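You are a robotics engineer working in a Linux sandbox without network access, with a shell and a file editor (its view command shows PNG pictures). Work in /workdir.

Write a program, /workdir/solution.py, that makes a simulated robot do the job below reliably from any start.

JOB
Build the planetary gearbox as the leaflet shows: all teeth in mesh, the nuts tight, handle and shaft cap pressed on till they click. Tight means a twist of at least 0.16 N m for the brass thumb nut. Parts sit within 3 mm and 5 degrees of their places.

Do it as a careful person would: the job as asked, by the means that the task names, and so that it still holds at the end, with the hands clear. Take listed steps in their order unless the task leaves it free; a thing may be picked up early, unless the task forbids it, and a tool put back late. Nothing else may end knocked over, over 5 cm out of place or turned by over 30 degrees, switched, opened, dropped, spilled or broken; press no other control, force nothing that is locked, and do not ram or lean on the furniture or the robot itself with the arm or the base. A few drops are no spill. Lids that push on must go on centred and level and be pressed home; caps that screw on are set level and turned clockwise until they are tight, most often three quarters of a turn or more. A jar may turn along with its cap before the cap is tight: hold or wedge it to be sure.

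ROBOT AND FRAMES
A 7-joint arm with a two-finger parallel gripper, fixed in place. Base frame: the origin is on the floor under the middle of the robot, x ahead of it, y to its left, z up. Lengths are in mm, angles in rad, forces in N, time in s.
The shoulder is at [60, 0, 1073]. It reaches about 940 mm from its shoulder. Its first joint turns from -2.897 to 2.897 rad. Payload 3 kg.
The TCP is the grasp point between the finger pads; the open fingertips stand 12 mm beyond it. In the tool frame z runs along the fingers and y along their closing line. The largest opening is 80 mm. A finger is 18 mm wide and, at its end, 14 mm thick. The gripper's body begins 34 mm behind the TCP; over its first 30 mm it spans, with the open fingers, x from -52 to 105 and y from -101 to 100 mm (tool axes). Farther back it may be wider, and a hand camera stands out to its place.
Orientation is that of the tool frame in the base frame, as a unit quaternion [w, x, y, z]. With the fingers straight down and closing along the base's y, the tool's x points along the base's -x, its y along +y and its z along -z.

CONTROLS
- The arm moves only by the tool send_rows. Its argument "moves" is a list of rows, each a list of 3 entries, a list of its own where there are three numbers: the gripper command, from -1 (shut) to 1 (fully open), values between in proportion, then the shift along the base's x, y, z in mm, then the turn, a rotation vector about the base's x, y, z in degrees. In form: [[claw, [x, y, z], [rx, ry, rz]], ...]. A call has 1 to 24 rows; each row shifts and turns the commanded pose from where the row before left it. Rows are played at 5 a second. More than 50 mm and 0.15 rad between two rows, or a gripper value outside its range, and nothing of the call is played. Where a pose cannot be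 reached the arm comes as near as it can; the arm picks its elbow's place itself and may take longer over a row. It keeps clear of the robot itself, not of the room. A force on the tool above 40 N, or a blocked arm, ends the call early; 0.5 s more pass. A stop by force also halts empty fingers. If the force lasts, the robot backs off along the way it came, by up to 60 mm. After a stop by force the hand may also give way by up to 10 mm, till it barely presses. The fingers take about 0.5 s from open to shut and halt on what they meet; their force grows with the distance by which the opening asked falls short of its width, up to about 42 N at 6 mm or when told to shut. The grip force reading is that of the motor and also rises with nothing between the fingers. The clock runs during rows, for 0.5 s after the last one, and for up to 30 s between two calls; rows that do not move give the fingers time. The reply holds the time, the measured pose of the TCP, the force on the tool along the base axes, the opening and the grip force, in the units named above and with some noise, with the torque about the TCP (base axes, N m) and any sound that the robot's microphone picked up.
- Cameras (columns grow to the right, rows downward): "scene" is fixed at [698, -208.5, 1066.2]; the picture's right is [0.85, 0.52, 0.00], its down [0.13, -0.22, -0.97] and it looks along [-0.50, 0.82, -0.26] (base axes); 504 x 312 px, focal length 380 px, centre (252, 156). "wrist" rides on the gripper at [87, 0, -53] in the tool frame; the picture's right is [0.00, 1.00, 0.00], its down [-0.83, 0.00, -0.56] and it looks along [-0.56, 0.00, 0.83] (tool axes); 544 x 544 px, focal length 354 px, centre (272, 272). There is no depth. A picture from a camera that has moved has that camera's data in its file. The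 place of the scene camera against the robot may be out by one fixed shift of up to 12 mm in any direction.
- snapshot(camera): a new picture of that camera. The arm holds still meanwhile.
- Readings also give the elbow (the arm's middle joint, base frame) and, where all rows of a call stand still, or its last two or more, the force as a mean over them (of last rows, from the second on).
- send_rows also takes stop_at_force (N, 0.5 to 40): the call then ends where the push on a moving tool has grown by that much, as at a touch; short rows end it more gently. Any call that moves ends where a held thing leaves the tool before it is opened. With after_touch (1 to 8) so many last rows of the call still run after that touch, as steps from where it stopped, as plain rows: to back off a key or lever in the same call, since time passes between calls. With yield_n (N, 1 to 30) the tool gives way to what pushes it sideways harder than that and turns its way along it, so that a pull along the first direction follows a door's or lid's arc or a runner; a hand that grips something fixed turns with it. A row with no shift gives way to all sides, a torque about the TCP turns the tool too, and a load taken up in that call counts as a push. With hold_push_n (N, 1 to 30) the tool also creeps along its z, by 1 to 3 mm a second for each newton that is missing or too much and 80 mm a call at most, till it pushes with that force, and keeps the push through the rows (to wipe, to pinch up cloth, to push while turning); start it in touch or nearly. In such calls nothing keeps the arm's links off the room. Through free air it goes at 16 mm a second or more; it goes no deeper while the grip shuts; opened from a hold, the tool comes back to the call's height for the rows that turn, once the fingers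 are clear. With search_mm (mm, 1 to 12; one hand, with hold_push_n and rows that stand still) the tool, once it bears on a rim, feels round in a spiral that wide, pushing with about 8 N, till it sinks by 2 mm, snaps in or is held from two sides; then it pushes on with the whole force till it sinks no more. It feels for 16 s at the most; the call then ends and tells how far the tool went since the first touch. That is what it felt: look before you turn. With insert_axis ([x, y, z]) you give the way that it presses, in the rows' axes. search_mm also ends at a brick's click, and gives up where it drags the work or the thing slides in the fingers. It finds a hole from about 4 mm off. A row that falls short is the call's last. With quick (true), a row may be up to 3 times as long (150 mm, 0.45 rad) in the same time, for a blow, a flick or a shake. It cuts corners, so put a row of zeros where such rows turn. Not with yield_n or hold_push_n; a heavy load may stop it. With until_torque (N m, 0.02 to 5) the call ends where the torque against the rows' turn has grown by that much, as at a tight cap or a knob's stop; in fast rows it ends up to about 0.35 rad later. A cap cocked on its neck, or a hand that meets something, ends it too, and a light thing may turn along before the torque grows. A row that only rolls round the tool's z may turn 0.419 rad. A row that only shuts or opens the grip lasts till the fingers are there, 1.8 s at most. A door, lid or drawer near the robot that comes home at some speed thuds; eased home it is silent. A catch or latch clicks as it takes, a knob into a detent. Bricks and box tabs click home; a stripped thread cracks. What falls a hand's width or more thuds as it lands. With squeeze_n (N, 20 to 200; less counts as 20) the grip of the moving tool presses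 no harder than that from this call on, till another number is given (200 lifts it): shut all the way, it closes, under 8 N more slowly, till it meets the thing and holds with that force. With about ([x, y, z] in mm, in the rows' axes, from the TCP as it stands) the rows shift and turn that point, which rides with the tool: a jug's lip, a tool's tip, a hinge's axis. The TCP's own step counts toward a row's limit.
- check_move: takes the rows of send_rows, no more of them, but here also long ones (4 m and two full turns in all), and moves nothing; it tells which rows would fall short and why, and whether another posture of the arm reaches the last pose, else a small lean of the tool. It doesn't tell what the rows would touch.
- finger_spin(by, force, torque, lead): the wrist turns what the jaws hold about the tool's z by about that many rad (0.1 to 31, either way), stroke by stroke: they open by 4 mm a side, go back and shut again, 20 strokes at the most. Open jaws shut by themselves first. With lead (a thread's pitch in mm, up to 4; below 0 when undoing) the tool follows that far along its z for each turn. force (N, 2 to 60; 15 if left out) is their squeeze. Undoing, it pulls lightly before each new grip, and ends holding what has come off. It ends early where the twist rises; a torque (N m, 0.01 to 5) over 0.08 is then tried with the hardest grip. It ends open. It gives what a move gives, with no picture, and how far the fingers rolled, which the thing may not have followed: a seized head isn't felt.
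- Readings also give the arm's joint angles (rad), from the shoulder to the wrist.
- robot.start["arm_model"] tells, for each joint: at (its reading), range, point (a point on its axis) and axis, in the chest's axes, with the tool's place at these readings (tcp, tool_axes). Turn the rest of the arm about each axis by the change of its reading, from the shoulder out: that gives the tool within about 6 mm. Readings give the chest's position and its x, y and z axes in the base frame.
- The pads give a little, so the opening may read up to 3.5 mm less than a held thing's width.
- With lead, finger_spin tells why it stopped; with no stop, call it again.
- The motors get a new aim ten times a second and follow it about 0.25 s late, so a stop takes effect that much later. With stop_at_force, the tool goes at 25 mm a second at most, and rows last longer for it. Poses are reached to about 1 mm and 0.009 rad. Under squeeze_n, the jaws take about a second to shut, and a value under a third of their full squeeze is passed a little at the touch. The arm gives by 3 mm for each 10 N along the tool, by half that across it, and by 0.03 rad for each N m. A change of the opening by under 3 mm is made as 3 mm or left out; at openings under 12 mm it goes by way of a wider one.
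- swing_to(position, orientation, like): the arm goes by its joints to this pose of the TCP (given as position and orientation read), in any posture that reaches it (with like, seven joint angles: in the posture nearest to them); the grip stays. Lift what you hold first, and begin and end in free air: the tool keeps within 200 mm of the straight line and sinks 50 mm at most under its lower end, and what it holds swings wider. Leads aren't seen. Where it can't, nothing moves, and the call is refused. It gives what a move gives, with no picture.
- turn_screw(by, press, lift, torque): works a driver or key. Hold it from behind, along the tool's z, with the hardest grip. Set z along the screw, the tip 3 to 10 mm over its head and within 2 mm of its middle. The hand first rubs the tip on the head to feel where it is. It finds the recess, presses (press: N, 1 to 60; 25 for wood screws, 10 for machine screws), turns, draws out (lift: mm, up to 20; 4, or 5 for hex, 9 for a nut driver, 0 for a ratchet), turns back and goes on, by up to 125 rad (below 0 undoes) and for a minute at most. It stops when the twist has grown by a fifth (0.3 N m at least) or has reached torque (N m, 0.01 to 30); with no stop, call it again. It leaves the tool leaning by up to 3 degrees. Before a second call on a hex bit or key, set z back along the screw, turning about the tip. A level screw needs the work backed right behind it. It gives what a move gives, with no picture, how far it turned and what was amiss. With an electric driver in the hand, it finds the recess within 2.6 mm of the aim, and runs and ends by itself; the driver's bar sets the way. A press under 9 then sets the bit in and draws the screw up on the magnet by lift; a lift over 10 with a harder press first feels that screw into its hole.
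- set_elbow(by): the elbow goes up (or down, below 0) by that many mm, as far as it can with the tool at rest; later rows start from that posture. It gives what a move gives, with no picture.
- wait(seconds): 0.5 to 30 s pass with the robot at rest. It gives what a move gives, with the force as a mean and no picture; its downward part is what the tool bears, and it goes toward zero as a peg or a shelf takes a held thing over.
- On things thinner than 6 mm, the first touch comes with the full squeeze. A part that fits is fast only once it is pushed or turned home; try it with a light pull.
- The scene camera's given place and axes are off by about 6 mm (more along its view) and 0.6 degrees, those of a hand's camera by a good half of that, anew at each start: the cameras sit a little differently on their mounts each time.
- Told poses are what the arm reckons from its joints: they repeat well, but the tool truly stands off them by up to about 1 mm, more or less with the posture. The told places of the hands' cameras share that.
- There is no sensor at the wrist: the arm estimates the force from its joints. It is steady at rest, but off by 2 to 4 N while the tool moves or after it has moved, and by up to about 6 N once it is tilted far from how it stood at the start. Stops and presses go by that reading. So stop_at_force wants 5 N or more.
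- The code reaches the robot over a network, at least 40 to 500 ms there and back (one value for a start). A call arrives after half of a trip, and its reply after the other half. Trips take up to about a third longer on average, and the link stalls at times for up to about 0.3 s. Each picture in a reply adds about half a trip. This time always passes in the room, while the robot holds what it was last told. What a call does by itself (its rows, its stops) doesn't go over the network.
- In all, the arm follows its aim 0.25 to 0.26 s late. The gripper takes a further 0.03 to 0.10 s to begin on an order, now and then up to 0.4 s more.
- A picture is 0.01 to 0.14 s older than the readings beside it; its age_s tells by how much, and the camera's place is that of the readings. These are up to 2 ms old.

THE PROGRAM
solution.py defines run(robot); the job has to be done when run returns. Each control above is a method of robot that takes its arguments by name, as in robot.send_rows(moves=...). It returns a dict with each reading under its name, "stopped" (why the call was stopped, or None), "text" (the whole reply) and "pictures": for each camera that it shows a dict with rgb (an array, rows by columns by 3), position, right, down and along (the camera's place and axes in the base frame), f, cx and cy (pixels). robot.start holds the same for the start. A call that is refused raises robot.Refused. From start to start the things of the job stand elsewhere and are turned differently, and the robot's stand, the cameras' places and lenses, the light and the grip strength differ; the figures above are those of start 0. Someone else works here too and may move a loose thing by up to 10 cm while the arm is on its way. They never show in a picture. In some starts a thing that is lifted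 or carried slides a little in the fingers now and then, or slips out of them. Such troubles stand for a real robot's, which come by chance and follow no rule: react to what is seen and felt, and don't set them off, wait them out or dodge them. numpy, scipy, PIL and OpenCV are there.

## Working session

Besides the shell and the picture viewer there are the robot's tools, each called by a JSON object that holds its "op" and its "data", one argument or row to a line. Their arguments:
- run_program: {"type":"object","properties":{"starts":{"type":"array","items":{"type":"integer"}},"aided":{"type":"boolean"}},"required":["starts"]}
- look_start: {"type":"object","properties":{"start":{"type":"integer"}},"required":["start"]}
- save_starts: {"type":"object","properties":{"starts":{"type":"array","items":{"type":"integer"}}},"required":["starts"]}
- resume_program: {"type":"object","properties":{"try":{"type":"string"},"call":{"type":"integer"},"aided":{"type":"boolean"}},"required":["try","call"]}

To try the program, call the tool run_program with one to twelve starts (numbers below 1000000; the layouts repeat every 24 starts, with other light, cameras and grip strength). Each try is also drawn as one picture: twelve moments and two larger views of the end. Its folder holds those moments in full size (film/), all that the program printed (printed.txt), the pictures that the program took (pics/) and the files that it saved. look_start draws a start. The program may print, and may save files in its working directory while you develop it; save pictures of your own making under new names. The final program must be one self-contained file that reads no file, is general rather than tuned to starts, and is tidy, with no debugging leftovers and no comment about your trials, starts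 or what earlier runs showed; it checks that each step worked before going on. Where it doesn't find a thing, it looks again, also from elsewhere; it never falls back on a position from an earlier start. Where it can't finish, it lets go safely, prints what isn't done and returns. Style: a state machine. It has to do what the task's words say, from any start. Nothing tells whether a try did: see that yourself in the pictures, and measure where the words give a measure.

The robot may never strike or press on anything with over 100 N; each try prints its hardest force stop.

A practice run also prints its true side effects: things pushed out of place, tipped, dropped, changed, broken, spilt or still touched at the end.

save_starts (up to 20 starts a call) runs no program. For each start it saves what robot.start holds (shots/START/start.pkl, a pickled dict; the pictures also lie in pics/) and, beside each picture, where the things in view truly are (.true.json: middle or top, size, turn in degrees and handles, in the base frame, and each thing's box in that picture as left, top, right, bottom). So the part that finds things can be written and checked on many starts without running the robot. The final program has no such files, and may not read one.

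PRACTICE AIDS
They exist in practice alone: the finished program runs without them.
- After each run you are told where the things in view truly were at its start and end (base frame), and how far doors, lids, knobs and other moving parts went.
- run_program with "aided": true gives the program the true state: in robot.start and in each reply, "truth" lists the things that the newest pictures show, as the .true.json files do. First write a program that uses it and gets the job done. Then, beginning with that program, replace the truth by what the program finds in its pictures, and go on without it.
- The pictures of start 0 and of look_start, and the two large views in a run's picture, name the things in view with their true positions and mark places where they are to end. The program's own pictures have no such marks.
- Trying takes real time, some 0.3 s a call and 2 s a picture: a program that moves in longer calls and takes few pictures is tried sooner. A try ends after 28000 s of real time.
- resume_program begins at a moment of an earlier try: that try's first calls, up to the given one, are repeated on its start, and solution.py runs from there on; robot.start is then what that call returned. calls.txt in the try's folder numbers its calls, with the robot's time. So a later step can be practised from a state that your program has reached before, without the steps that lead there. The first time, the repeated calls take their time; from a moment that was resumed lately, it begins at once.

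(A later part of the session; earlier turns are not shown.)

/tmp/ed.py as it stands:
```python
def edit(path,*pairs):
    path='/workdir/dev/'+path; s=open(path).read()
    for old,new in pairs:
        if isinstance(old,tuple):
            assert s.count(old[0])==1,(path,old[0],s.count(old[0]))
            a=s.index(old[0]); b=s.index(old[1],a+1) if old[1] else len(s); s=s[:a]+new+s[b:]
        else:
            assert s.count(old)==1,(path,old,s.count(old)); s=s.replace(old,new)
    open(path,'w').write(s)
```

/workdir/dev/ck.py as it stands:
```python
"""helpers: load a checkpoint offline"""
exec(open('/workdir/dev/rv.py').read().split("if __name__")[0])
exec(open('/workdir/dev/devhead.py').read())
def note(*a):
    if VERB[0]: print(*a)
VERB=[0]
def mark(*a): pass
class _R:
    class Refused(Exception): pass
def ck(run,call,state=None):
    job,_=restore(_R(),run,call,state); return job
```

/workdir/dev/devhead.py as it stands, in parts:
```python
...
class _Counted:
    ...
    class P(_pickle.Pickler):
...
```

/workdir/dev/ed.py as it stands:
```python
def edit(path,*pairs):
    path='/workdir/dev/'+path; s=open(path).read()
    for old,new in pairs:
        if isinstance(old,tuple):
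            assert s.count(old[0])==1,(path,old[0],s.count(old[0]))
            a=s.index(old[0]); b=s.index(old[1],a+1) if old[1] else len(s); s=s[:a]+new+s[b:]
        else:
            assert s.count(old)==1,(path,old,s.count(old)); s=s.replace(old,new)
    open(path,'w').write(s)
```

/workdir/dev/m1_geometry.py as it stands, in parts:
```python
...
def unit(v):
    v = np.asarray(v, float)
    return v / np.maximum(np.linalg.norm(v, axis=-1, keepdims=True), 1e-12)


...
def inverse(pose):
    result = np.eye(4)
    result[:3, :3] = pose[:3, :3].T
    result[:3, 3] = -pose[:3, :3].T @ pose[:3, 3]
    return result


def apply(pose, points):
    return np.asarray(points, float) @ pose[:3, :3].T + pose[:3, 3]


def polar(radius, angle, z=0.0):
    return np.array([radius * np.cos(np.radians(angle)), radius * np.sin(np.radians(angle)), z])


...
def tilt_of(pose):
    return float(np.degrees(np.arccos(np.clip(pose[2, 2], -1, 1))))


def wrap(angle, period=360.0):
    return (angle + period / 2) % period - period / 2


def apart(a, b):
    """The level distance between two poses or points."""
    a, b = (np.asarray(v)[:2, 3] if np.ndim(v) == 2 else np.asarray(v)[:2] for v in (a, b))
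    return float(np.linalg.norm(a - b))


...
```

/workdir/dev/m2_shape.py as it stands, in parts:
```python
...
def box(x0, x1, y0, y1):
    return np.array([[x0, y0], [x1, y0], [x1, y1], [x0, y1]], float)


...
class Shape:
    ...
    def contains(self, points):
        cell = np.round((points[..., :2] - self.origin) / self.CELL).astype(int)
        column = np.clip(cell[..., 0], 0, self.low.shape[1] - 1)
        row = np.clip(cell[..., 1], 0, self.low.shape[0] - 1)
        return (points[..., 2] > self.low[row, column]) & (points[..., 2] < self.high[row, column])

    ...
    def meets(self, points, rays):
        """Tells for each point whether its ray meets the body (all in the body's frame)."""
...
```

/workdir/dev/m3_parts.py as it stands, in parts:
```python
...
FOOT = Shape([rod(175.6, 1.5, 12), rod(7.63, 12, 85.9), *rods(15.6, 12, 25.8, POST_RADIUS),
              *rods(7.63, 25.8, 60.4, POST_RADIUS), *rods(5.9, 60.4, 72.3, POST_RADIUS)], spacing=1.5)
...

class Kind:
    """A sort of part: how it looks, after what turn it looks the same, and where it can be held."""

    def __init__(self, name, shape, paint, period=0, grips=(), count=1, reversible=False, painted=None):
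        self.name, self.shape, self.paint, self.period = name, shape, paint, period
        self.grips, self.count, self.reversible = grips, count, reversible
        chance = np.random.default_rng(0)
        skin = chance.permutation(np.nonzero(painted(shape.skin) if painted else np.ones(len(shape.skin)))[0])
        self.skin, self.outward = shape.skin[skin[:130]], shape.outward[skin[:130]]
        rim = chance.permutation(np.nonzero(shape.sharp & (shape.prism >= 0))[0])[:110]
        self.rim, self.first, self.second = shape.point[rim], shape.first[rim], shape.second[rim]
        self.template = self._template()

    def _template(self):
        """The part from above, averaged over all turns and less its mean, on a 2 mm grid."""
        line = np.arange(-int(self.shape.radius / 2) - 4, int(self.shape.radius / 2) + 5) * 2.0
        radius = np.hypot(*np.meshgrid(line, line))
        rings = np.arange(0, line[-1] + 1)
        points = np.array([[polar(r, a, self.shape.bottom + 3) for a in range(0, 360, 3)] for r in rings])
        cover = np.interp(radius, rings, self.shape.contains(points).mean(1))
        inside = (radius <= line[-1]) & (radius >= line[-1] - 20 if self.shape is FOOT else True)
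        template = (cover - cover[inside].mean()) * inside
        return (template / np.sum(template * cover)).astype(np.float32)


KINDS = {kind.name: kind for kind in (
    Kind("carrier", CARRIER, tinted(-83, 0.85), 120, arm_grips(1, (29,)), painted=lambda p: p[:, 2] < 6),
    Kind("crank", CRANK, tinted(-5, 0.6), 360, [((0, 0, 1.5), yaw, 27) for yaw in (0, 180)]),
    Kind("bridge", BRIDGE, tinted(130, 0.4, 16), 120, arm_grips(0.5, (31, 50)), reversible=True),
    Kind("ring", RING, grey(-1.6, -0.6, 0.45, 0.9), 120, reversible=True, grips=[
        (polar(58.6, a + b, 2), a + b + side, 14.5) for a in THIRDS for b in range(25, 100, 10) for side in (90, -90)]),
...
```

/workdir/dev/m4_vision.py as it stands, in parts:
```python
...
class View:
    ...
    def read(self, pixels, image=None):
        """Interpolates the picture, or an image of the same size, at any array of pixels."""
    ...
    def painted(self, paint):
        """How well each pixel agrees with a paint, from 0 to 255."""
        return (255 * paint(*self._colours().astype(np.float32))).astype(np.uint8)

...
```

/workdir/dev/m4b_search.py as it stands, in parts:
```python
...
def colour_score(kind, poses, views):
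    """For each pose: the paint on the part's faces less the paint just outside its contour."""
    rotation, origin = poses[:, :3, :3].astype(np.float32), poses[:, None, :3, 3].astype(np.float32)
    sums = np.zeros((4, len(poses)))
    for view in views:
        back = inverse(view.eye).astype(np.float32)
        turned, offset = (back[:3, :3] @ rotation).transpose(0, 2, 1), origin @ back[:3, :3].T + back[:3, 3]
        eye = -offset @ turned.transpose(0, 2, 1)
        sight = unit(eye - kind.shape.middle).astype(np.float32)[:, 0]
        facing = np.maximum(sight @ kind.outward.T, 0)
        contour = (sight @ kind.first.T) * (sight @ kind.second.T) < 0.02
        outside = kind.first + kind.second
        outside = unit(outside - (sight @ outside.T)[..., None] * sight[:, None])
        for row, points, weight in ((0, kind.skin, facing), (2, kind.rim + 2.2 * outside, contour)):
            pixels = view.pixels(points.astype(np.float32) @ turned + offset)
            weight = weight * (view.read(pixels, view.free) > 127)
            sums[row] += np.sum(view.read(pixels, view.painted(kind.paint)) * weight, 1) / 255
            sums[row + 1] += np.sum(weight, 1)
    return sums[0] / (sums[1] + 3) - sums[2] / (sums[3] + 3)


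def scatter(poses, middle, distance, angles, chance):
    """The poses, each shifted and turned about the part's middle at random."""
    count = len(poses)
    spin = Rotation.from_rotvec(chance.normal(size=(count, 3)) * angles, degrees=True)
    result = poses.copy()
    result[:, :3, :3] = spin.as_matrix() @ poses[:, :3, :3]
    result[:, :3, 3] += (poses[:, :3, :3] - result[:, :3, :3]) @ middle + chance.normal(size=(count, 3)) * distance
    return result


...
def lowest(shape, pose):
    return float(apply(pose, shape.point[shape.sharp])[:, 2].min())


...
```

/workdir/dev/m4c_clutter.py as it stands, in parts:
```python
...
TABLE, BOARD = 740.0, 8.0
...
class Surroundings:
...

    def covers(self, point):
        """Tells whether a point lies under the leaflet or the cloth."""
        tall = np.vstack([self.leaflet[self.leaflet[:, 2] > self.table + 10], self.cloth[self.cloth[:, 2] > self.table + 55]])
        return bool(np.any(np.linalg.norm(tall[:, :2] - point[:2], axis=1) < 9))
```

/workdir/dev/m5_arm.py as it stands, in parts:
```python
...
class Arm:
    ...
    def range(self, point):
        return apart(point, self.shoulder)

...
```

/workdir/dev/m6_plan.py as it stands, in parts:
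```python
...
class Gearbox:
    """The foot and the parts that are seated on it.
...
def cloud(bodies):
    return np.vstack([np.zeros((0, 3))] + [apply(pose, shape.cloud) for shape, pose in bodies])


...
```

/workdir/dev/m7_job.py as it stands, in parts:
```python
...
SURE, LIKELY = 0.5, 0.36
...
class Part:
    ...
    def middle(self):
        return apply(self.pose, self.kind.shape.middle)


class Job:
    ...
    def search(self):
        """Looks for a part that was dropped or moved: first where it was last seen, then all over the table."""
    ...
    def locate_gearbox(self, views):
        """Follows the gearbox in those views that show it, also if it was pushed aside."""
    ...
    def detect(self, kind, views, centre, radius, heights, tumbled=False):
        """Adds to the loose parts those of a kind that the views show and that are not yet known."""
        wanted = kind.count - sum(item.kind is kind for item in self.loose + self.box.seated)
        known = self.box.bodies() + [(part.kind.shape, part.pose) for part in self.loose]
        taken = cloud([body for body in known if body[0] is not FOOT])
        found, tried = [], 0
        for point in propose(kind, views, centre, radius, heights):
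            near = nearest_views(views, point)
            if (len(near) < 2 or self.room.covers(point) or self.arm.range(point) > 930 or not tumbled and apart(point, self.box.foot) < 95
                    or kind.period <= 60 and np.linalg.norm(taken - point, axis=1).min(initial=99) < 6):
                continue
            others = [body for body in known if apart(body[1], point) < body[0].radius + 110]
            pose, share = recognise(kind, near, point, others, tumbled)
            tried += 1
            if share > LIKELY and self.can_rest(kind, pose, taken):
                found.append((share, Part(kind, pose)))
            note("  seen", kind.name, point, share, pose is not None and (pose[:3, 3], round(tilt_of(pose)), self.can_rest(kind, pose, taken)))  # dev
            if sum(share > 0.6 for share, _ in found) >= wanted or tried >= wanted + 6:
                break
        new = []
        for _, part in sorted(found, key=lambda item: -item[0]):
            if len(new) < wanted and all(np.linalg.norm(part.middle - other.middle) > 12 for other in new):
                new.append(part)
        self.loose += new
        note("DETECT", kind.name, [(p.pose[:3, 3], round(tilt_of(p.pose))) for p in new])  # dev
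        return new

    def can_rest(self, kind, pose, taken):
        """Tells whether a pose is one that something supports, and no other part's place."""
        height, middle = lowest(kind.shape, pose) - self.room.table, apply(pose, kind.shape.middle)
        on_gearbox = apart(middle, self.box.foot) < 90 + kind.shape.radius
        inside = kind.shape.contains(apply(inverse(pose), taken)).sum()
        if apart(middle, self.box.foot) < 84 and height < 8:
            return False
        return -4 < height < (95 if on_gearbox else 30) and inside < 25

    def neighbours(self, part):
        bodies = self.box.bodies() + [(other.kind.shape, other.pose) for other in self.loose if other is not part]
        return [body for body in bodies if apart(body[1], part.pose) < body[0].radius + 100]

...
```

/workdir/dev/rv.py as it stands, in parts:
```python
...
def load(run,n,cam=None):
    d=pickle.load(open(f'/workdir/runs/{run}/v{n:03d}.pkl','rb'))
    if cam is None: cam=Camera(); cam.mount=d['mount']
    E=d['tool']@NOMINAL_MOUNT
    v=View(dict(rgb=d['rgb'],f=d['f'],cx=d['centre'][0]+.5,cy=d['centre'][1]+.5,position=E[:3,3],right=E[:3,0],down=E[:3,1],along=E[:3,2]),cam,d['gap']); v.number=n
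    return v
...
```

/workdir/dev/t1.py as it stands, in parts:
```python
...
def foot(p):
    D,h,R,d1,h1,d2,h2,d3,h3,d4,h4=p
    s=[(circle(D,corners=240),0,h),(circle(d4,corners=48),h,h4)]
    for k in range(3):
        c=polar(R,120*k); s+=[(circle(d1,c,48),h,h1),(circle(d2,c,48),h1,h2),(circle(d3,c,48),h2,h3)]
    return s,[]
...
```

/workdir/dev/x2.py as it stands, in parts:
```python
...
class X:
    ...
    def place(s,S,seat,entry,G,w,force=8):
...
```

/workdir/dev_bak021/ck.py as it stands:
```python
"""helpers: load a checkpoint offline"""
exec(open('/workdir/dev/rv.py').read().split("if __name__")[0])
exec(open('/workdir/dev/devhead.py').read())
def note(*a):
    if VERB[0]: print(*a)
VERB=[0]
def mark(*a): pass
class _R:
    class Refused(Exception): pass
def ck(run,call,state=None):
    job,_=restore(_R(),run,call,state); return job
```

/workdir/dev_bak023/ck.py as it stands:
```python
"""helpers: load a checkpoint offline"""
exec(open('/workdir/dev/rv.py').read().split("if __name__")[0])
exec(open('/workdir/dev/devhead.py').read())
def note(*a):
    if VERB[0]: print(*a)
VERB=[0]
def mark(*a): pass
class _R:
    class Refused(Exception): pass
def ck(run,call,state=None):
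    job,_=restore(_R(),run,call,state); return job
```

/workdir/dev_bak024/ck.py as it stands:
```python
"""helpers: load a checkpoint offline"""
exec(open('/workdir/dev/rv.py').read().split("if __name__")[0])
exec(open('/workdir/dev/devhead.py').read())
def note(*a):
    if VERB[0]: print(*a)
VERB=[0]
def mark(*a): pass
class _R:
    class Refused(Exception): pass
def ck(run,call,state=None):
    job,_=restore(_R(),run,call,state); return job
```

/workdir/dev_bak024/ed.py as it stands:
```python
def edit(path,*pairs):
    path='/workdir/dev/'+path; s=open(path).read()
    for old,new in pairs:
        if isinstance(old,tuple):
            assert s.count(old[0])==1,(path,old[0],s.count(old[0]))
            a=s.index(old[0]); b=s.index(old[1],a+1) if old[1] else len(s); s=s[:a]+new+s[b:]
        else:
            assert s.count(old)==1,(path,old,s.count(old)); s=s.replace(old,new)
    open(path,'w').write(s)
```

```bash
cd /workdir; cat > dev/b1.py <<'E'
"""survey benchmark: detect again, compare with the run's own first list"""
exec(open('/workdir/dev/ck.py').read())
import re,time,multiprocessing as mp
def one(run):
    f=sorted(glob.glob(f'/workdir/runs/{run}/c*_choose.pkl'))[0]; job=ck(run,int(f.split('/c')[-1][:4]),'choose'); n=len(VIEWS)
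    old=job.loose; job.loose=[]; views=[load(run,k,job.arm.camera) for k in range(n-12,n)]; t=time.process_time()
    for kind in KINDS.values(): job.detect(kind,views,job.box.foot[:3,3],560,[job.room.table+BOARD+min(0.6*kind.shape.top,16)])
    same=lambda a,b:a.kind is b.kind and np.linalg.norm(a.middle-b.middle)<5 and abs(wrap(tilt_of(a.pose)-tilt_of(b.pose),180))<8
    d=lambda p:(p.kind.name,p.middle.round(),round(tilt_of(p.pose)))
    return run,len(old),len(job.loose),round(time.process_time()-t),'lost',[d(p) for p in old if not any(same(p,q) for q in job.loose)],'new',[d(q) for q in job.loose if not any(same(p,q) for p in old)]
runs=sys.argv[1:] or '021_start3 021_start5 022_start2 022_start6 023_start7 024_start0 024_start1 024_start4 024_start7 024_start26 024_start27 024_start29'.split()
with mp.Pool(2) as P:
    for r in P.imap(one,runs): print(*r)
E
cat > dev/b2.py <<'E'
"""drop benchmark"""
exec(open('/workdir/dev/ck.py').read())
import re,time,multiprocessing as mp
def cases(run):
    L=open(f'/workdir/runs/{run}/log.txt').read().split('\n'); out=[]
    for i,l in enumerate(L):
        if l.startswith('TESTDROP'):
            p=np.array([float(x) for x in re.search(r'p\[(.*?)\]',L[i-1])[1].split(',')]); name=l.split()[1]
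            tr=eval(L[i+1].split(name,1)[1]); n=next(int(x.split()[1]) for x in L[i:] if x.startswith('VIEW'))
            call=int(next(x for x in L[i:] if x.startswith('=====')).split()[-1])
            out.append((run,call,name,n,p,tr))
    return out
def setup(c):
    run,call,name,n,p,tr=c
    f=[f for f in sorted(glob.glob(f'/workdir/runs/{run}/c*.pkl')) if int(f.split('/c')[-1][:4])<=call and os.path.getsize(f)>3000]
    for g in f[::-1]:
        try: job=ck(run,int(g.split('/c')[-1][:4]),g.split('/c')[-1][5:-4]); break
        except Exception as e: pass
    kind=KINDS[name]; same=[q for q in job.loose if q.kind is kind]
    if len(same)>=kind.count: job.loose=[q for q in job.loose if q.kind is not kind]
    return job,kind,[load(run,k,job.arm.camera) for k in range(n,n+3)]
class Drops(Job): pass
def one(c):
    run,call,name,n,p,tr=c; job,kind,views=setup(c); t=time.process_time(); job.last_seen=p; job.box.steps=[s for s in Gearbox().steps if s.kind is kind][:1]
    job.locate_gearbox(views)
    new=job.detect(kind,views,p,150,job.room.table+np.arange(8,90,12),True)
    s=f'{run[-2:]} {call:4} v{n:<3} {name:8} {time.process_time()-t:.0f}s '
    for q in new[:1]:
        m=min(tr,key=lambda x:np.linalg.norm(q.middle-x[0]),default=None)
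        s+=f'{q.middle.round()} {tilt_of(q.pose):.0f} | '+(f'{np.linalg.norm(q.middle-m[0]):.0f} mm {m[1]}' if m else '')
    return s+('' if new else f'NONE {[x for x in tr if apart(x[0],p)<150]}')
if __name__=='__main__':
    runs=[a for a in sys.argv[1:] if '_' in a] or ['024_start26','024_start27','024_start29']; names=[a for a in sys.argv[1:] if '_' not in a]
    C=[c for r in runs for c in cases(r) if not names or c[2] in names]
    with mp.Pool(2) as P:
        for r in P.imap(one,C): print(r)
E
export OMP_NUM_THREADS=1 OPENBLAS_NUM_THREADS=1; time python dev/b1.py; time python dev/b2.py > /tmp/b2_old.txt; cat /tmp/b2_old.txt
```

```text
021_start3 20 20 14 lost [] new []
021_start5 20 20 10 lost [('handle', array([386., 378., 758.]), 90)] new [('handle', array([603., 349., 749.]), 0)]
022_start2 20 20 10 lost [] new []
022_start6 20 20 10 lost [] new []
023_start7 20 20 12 lost [('planet', array([ -7., 771., 758.]), 15)] new [('planet', array([ -6., 771., 761.]), 0)]
024_start0 20 20 13 lost [] new []
024_start1 20 20 10 lost [('handle', array([508., 373., 753.]), 0)] new [('handle', array([507., 369., 758.]), 90)]
024_start4 20 20 27 lost [] new []
024_start7 20 20 13 lost [] new []
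024_start26 20 20 10 lost [('handle', array([495., -85., 757.]), 90)] new [('handle', array([690., -78., 749.]), 0)]
024_start27 20 20 12 lost [] new []
024_start29 20 20 12 lost [] new []
26   45 v19  planet   1s [598. 346. 752.] 0 | 0 mm 0
26   75 v26  bridge   1s [692.  18. 763.] 14 | 18 mm 14
26  107 v34  cap      1s [566.  96. 757.] 95 | 
26  181 v52  nut      1s [621. 134. 747.] 0 | 176 mm 0
26  212 v59  planet   1s [525. 279. 752.] 0 | 1 mm 0
26  259 v70  cap      1s [708. 161. 747.] 0 | 
26  409 v109 handle   1s [658.  11. 761.] 0 | 
26  443 v117 sleeve   4s [729. 363. 750.] 55 | 4 mm 90
26  477 v125 nut      6s [621. 134. 747.] 0 | 175 mm 0
26  518 v136 bearing  2s [587. 449. 752.] 0 | 1 mm 0
26  550 v143 bearing  2s [554. 302. 744.] 0 | 1 mm 180
26  583 v150 sleeve   4s [537.  37. 755.] 87 | 0 mm 90
26  629 v159 nut      5s [621. 134. 747.] 0 | 67 mm 41
26  690 v181 planet   3s [601. 345. 752.] 0 | 0 mm 0
26  721 v188 nut      4s [645. 129. 746.] 180 | 
26  845 v223 carrier  1s [731. 420. 766.] 12 | 7 mm 12
26  875 v230 ring     1s NONE [([667.0, 270.0, 789.0], 30), ([554.0, 302.0, 743.0], 180)]
26  947 v261 crank    2s NONE [([639.0, 138.0, 752.0], 0)]
26  986 v276 sun      2s NONE [([693.0, 176.0, 762.0], 90)]
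26 1060 v307 collar   1s NONE [([635.0, 352.0, 750.0], 90)]
27   46 v19  collar   1s [299. 544. 744.] 0 | 1 mm 0
27   78 v26  sleeve   1s [560. 445. 754.] 90 | 2 mm 90
27  111 v33  bearing  1s [286. 721. 751.] 0 | 1 mm 0
27  142 v40  planet   1s [250. 737. 760.] 0 | 1 mm 0
27  173 v47  nut      1s [538. 394. 755.] 0 | 1 mm 0
27  205 v54  nut      1s [550. 489. 752.] 90 | 97 mm 0
27  236 v61  planet   4s NONE [([367.0, 705.0, 760.0], 0), ([409.0, 664.0, 758.0], 19)]
27  272 v71  ring     3s [298. 819. 756.] 0 | 9 mm 0
27  302 v78  planet   2s [352. 688. 766.] 0 | 1 mm 0
27  336 v86  cap      1s [538. 347. 755.] 0 | 
27  369 v94  sun      2s NONE [([565.0, 532.0, 756.0], 109)]
27  442 v125 carrier  1s NONE [([389.0, 684.0, 764.0], 13)]
27  514 v156 bridge   1s [617. 517. 752.] 0 | 17 mm 0
27  555 v168 handle   1s [606. 468. 761.] 0 | 
27  589 v176 cap      1s [513. 441. 748.] 0 | 
27  657 v192 nut      2s NONE []
27  703 v206 nut      3s NONE [([547.0, 436.0, 754.0], 0)]
27  858 v277 sleeve   2s [483. 527. 758.] 21 | 97 mm 52
27  896 v287 bearing  1s [354. 622. 744.] 0 | 1 mm 180
27  927 v294 crank    1s NONE [([640.0, 412.0, 762.0], 90)]
29   45 v19  crank    1s [519. 348. 766.] 12 | 1 mm 12
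29   77 v30  nut      5s [501. 323. 755.] 0 | 
29  161 v63  sun      2s [553. 506. 773.] 0 | 1 mm 0
29  192 v70  bearing  1s [274. 601. 743.] 0 | 1 mm 0
29  223 v77  ring     3s NONE [([363.0, 631.0, 759.0], 2), ([274.0, 601.0, 743.0], 0)]
29  259 v87  sleeve   2s [510. 421. 755.] 0 | 1 mm 0
29  290 v94  planet   2s [172. 618. 761.] 0 | 1 mm 0
29  320 v101 planet   3s [234. 645. 761.] 0 | 1 mm 0
29  353 v109 cap      1s [458. 416. 754.] 0 | 
29  387 v117 nut      4s [497. 380. 759.] 40 | 1 mm 39
29  469 v136 bearing  2s [274. 601. 744.] 0 | 1 mm 0
29  501 v143 nut      3s [497. 382. 759.] 40 | 1 mm 40
29  554 v156 sleeve   3s [449. 476. 747.] 1 | 0 mm 0
29  594 v167 cap      2s NONE []
29  657 v183 handle   4s NONE []
29  749 v224 collar   1s [269. 665. 753.] 0 | 1 mm 0
29  846 v242 carrier  1s [306. 695. 775.] 1 | 8 mm 2
29  877 v249 bridge   1s NONE [([623.0, 437.0, 752.0], 0)]
29  906 v256 planet   3s [172. 617. 760.] 0 | 1 mm 0
29  938 v263 nut      6s [497. 382. 759.] 39 | 
real	1m19.438s
user	2m32.717s
sys	0m1.540s

real	1m2.456s
user	2m0.308s
sys	0m0.390s
```

```bash
cd /workdir; cat > /tmp/e.py <<'E'
exec(open('/workdir/dev/ed.py').read())
edit('m3_parts.py',
(('        chance = np.random.default_rng(0)\n        skin = chance','    def _template'),
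'''        self.painted = painted(shape.skin) if painted else 1.0
        self.template = self._template()

    @functools.lru_cache(maxsize=None)
    def outlook(self, index):
        """As seen along one of the SIGHTS: points on the painted faces that show, and points just outside the contour."""
        shape, sight, chance = self.shape, SIGHTS[index], np.random.default_rng(0)

        def clear(points, weights, count, back):
            points = points[chance.choice(len(points), count, p=weights / weights.sum())]
            hidden = shape.meets(points - back * sight, np.tile(sight, (count, 1)))
            return np.resize(points[~hidden] if not hidden.all() else points, (80, 3))
        facing = (np.maximum(shape.outward @ sight, 0) + 1e-6) * self.painted
        contour = (shape.first @ sight) * (shape.second @ sight) <= 0
        across = np.cross(shape.tangent, sight)[contour]
        outside = unit(across) * np.sign(np.sum(across * (shape.first + shape.second)[contour], 1))[:, None]
        return np.array([clear(shape.skin + 0.4 * shape.outward, facing, 110, 0),
                         clear(shape.point[contour] + 2.2 * outside, np.linalg.norm(across, axis=1), 160, 2 * shape.reach)], np.float32)

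'''),
('class Kind:','''SIGHTS = np.array([polar(np.sqrt(1 - z * z), 137.5 * k, z) for k, z in enumerate(np.linspace(-0.995, 0.995, 200))])


class Kind:'''))
edit('m4b_search.py',
(('    rotation, origin = poses','def scatter'),
'''    paint, count = np.zeros((2, len(poses), 2))
    for view in views:
        placed = (inverse(view.eye) @ poses).astype(np.float32)
        turned, offset = placed[:, :3, :3].transpose(0, 2, 1), placed[:, None, :3, 3]
        sights = -(offset @ placed[:, :3, :3])[:, 0] - kind.shape.middle
        points = np.array([kind.outlook(k) for k in np.argmax(sights @ SIGHTS.T, 1).tolist()])
        pixels = view.pixels(points @ turned[:, None] + offset[:, None])
        shown = view.read(pixels, view.free) > 127
        paint += np.sum(view.read(pixels, view.painted(kind.paint)) * shown, 2) / 255
        count += shown.sum(2)
    return paint / (count + 5) @ [1, -1]


'''))
E
python /tmp/e.py; export OMP_NUM_THREADS=1 OPENBLAS_NUM_THREADS=1; time python dev/b1.py; time python dev/b2.py > /tmp/b2_new.txt; diff <(cut -c1-22,26-200 /tmp/b2_old.txt) <(cut -c1-22,26-200 /tmp/b2_new.txt) | grep "^>" ; grep -c NONE /tmp/b2_new.txt
```

```text
021_start3 20 20 13 lost [] new []
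021_start5 20 20 10 lost [('handle', array([386., 378., 758.]), 90)] new [('handle', array([604., 349., 748.]), 0)]
022_start2 20 20 9 lost [('handle', array([495., -84., 758.]), 90)] new [('handle', array([690., -79., 752.]), 16)]
022_start6 20 20 9 lost [] new []
023_start7 20 20 11 lost [] new []
024_start0 20 20 12 lost [('planet', array([-84., 781., 759.]), 0)] new [('planet', array([-84., 782., 757.]), 12)]
024_start1 20 20 9 lost [('handle', array([508., 373., 753.]), 0)] new [('handle', array([507., 369., 758.]), 90)]
024_start4 20 20 24 lost [] new []
024_start7 20 20 12 lost [('planet', array([ -6., 771., 759.]), 0)] new [('planet', array([ -7., 771., 758.]), 15)]
024_start26 20 20 11 lost [] new []
024_start27 20 20 11 lost [] new []
024_start29 20 20 12 lost [] new []
> 26  107 v34  cap      [566.  96. 757.] 90 | 
> 26  443 v117 sleeve   [728. 361. 746.] 0 | 1 mm 90
> 26  518 v136 bearing  [587. 449. 751.] 0 | 1 mm 0
> 26  583 v150 sleeve   [537.  37. 755.] 90 | 0 mm 90
> 26  690 v181 planet   [601. 345. 752.] 0 | 1 mm 0
> 27   78 v26  sleeve   [560. 445. 755.] 90 | 2 mm 90
> 27  236 v61  planet   [409. 665. 759.] 19 | 1 mm 19
> 27  369 v94  sun      [566. 533. 755.] 116 | 2 mm 109
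> 27  858 v277 sleeve   [578. 510. 752.] 48 | 1 mm 52
> 29   45 v19  crank    [519. 348. 766.] 13 | 0 mm 12
> 29  223 v77  ring     [353. 629. 759.] 2 | 10 mm 2
> 29  290 v94  planet   [ 97. 581. 761.] 0 | 1 mm 0
> 29  501 v143 nut      [497. 381. 759.] 40 | 1 mm 40
> 29  554 v156 sleeve   [509. 421. 755.] 0 | 0 mm 0
11
real	1m15.189s
user	2m22.756s
sys	0m1.611s

real	0m54.559s
user	1m44.931s
sys	0m0.365s
```

```bash
cd /workdir; cat > /tmp/e.py <<'E'
exec(open('/workdir/dev/ed.py').read())
edit('m4c_clutter.py',
('''    def covers(self, point):''','''    def ground(self, point):
        """The height of the table or the board under a point; near a board's edge, the table's."""
        return self.table + BOARD * (np.sum(np.linalg.norm(self.boards[:, :2] - point[:2], axis=1) < 24) >= 26)

    def covers(self, point):'''))
edit('m7_job.py',
(('    def can_rest(','    def neighbours'),
'''    def can_rest(self, kind, pose, taken):
        """Tells whether a pose is one that something supports, and no other part's place."""
        bottom, middle = lowest(kind.shape, pose), apply(pose, kind.shape.middle)
        distance, small = apart(middle, self.box.foot), kind.shape.radius < 25
        ground = self.room.ground(middle) if small else self.room.table
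        low = self.room.table + 8 if distance < 88 - kind.shape.reach else ground - 4
        high = self.room.table + (95 if distance < 90 + kind.shape.radius else 30)
        return low < bottom < high and kind.shape.contains(apply(inverse(pose), taken)).sum() < 25

'''),
('''        taken = cloud([body for body in known if body[0] is not FOOT])
''','''        taken = cloud([body for body in known if body[0] is not FOOT])
        fixed = cloud([body for k, body in enumerate(known) if 0 < k <= self.box.done or body[0] is kind.shape])
'''),
('''self.can_rest(kind, pose, taken):
                found''','''self.can_rest(kind, pose, fixed if tumbled and share > SURE else taken):
                found'''))
E
python /tmp/e.py; cat > /tmp/a.py <<'E'
__name__='x'
exec(open('/workdir/dev/b2.py').read())
VERB[0]=1
for run,calls in (('024_start26',(947,986)),('024_start27',(442,657,703)),('024_start29',(594,657,877))):
    for c in cases(run):
        if c[1] in calls: print(one(c),'\n')
E
python /tmp/a.py | grep -v BOX | cut -c1-200; python dev/lg.py 024_start0 269 305 | cut -c1-200 | grep -v "BOX\|REAL\|^==\|SETB"
```

```text
  seen crank [639.4  138.9  747.72] 0.8532704934760934 (array([639.51, 138.  , 740.54]), 0, np.False_)
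DETECT crank [(array([639.51, 138.  , 740.54]), 0)]
26  947 v261 crank    1s [640. 138. 752.] 0 | 1 mm 0 

  seen sun [694.7  164.5  771.72] 0.6549007414846605 (array([702.59, 153.59, 762.29]), 91, np.True_)
DETECT sun [(array([702.59, 153.59, 762.29]), 91)]
26  986 v276 sun      2s [693. 176. 762.] 91 | 1 mm 90 

  seen carrier [385.7 682.7 759.6] 0.6108027926074934 (array([384.34, 684.36, 751.27]), 13, np.False_)
DETECT carrier [(array([384.34, 684.36, 751.27]), 13)]
27  442 v125 carrier  1s [382. 683. 763.] 13 | 7 mm 13 

  seen nut [559.4 443.9 807.6] 0.12645271950740705 (array([568.9 , 447.92, 801.4 ]), 90, np.False_)
  seen nut [551.4 409.9 819.6] 0.09394208712905867 (array([545.67, 409.51, 814.01]), 0, np.False_)
  seen nut [527.4 473.9 795.6] 0.196969628706439 (array([525.92, 467.77, 790.94]), 30, np.False_)
  seen nut [413.4 585.9 819.6] 0.0 False
DETECT nut []
27  657 v192 nut      3s NONE [] 

  seen nut [546.4 437.3 759.6] 0.6800273539281687 (array([546.55, 436.83, 748.44]), 0, np.False_)
DETECT nut [(array([546.55, 436.83, 748.44]), 0)]
27  703 v206 nut      1s [547. 437. 755.] 0 | 1 mm 0 

  seen cap [411.9  399.8  795.85] 0.0 False
  seen cap [547.9  431.8  747.85] 0.0 False
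  seen cap [543.9  441.8  747.85] 0.0 False
  seen cap [537.9  427.8  759.85] 0.0 False
DETECT cap []
29  594 v167 cap      1s NONE [] 

  seen handle [268.5  290.6  771.85] 0.19365705305861264 (array([270.17, 289.03, 749.51]), 0, np.True_)
  seen handle [466.5  546.6  759.85] 0.6393032167636941 (array([473.15, 554.21, 753.03]), 180, np.False_)
  seen handle [370.5  442.6  819.85] 0.14030866247695573 (array([367.97, 440.94, 813.34]), 0, np.False_)
  seen handle [476.5  556.6  747.85] 0.664530022653253 (array([473.1 , 554.15, 753.22]), 180, np.False_)
  seen handle [402.5  450.6  747.85] 0.4671915808962418 (array([399.47, 463.44, 756.68]), 131, np.False_)
  seen handle [356.5  504.6  747.85] 0.6518036212839166 (array([347.33, 491.95, 744.  ]), 82, np.False_)
  seen handle [348.5  482.6  771.85] 0.2923376644417242 (array([345.01, 487.49, 752.54]), 90, np.True_)
DETECT handle []
29  657 v183 handle   4s NONE [] 

  seen bridge [609.4  435.1  747.85] 0.7953569275276202 (array([604.41, 432.94, 748.41]), 0, np.False_)
DETECT bridge [(array([604.41, 432.94, 748.41]), 0)]
29  877 v249 bridge   1s [604. 433. 752.] 0 | 19 mm 0 

PLAN planet 13 ((5.2), array([792.79, 100.45, 775.01, -2.35, -0.81, -7.85]))
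VIEW 60
RESIGHT [-0.29 1.61 0.16 0.05 0.44 -0.82] 0.28 [0.29]
VIEW 61
VIEW 62
VIEW 63
 seen planet [-83.93 777.27 759.72] 0.39 (array([-83.75, 781.22, 759.79]), 180, np.True_)
 seen planet [-233.93 669.27 759.72] 0.0 False
 seen planet [-205.93 703.27 747.72] 0.0 False
 seen planet [-149.93 669.27 807.72] 0.0 False
DETECT planet [(array([-83.75, 781.22, 759.79]), 180)]
PLAN planet 13 ((207.3), array([793.5 , 100.37, 752.01, 39.63, 9.57, -11.55]))
VIEW 64
RESIGHT [ 0.65 -0.4 0.27 -1.78 -2.55 -0.94] 0.30 [0.32]
VIEW 65
VIEW 66
VIEW 67
 seen planet [-83.69 777.2 759.72] 0.40 (array([-83.73, 781.29, 759.66]), 180, np.True_)
 seen planet [-233.69 671.2 759.72] 0.0 False
 seen planet [-205.69 701.2 747.72] 0.0 False
 seen planet [-155.69 671.2 795.72] 0.0 False
DETECT planet [(array([-83.73, 781.29, 759.66]), 180)]
PLAN planet 13 ((207.2), array([793.56, 100.37, 751.87, 39.63, 9.57, -11.55]))
VIEW 68
RESIGHT [ 0.88 -0.24 0.76 -1.19 -0.64 -1.19] 0.32 [0.29]
VIEW 69
VIEW 70
VIEW 71
 seen planet [-83.66 777.26 759.72] 0.54 (array([-84.19, 781.73, 757.46]), 168, np.False_)
 seen planet [-233.66 749.26 771.72] 0.0 False
 seen planet [-233.66 673.26 759.72] 0.0 False
 seen planet [-203.66 701.26 747.72] 0.0 False
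 seen planet [-201.66 659.26 795.72] 0.0 False
 seen planet [-147.66 667.26 807.72] 0.0 False
DETECT planet []
VIEW 72
VIEW 73
VIEW 74
 seen planet [-83.66 781.26 747.72] 0.63 (array([-82.3 , 779.73, 745.46]), 12, np.True_)
DETECT planet [(array([-82.3 , 779.73, 745.46]), 12)]
PLAN planet 13 ((7.0), array([794.72, 100.55, 773.83, 11.83, -3.94, -4.35]))
VIEW 75
RESIGHT [-0.05 0.39 -0.35 1.1 0.59 0.64] 0.54 [0.31]
VIEW 76
DOWN [ 0.27 -0.24 -0.24 -0.72 -0.63 0.51] 0.49 [-82.02 779.49 745.22]
```

```bash
cd /workdir; ls; wc -l dev/m*.py
```

```text
dev
dev_bak021
dev_bak023
dev_bak024
pics
runs
shots
solution.py
start0
    99 dev/m1_geometry.py
   124 dev/m2_shape.py
   153 dev/m3_parts.py
   281 dev/m4_vision.py
   134 dev/m4b_search.py
    88 dev/m4c_clutter.py
   144 dev/m5_arm.py
   275 dev/m6_plan.py
  1041 dev/m7_job.py
     6 dev/mont.py
  2345 total
```

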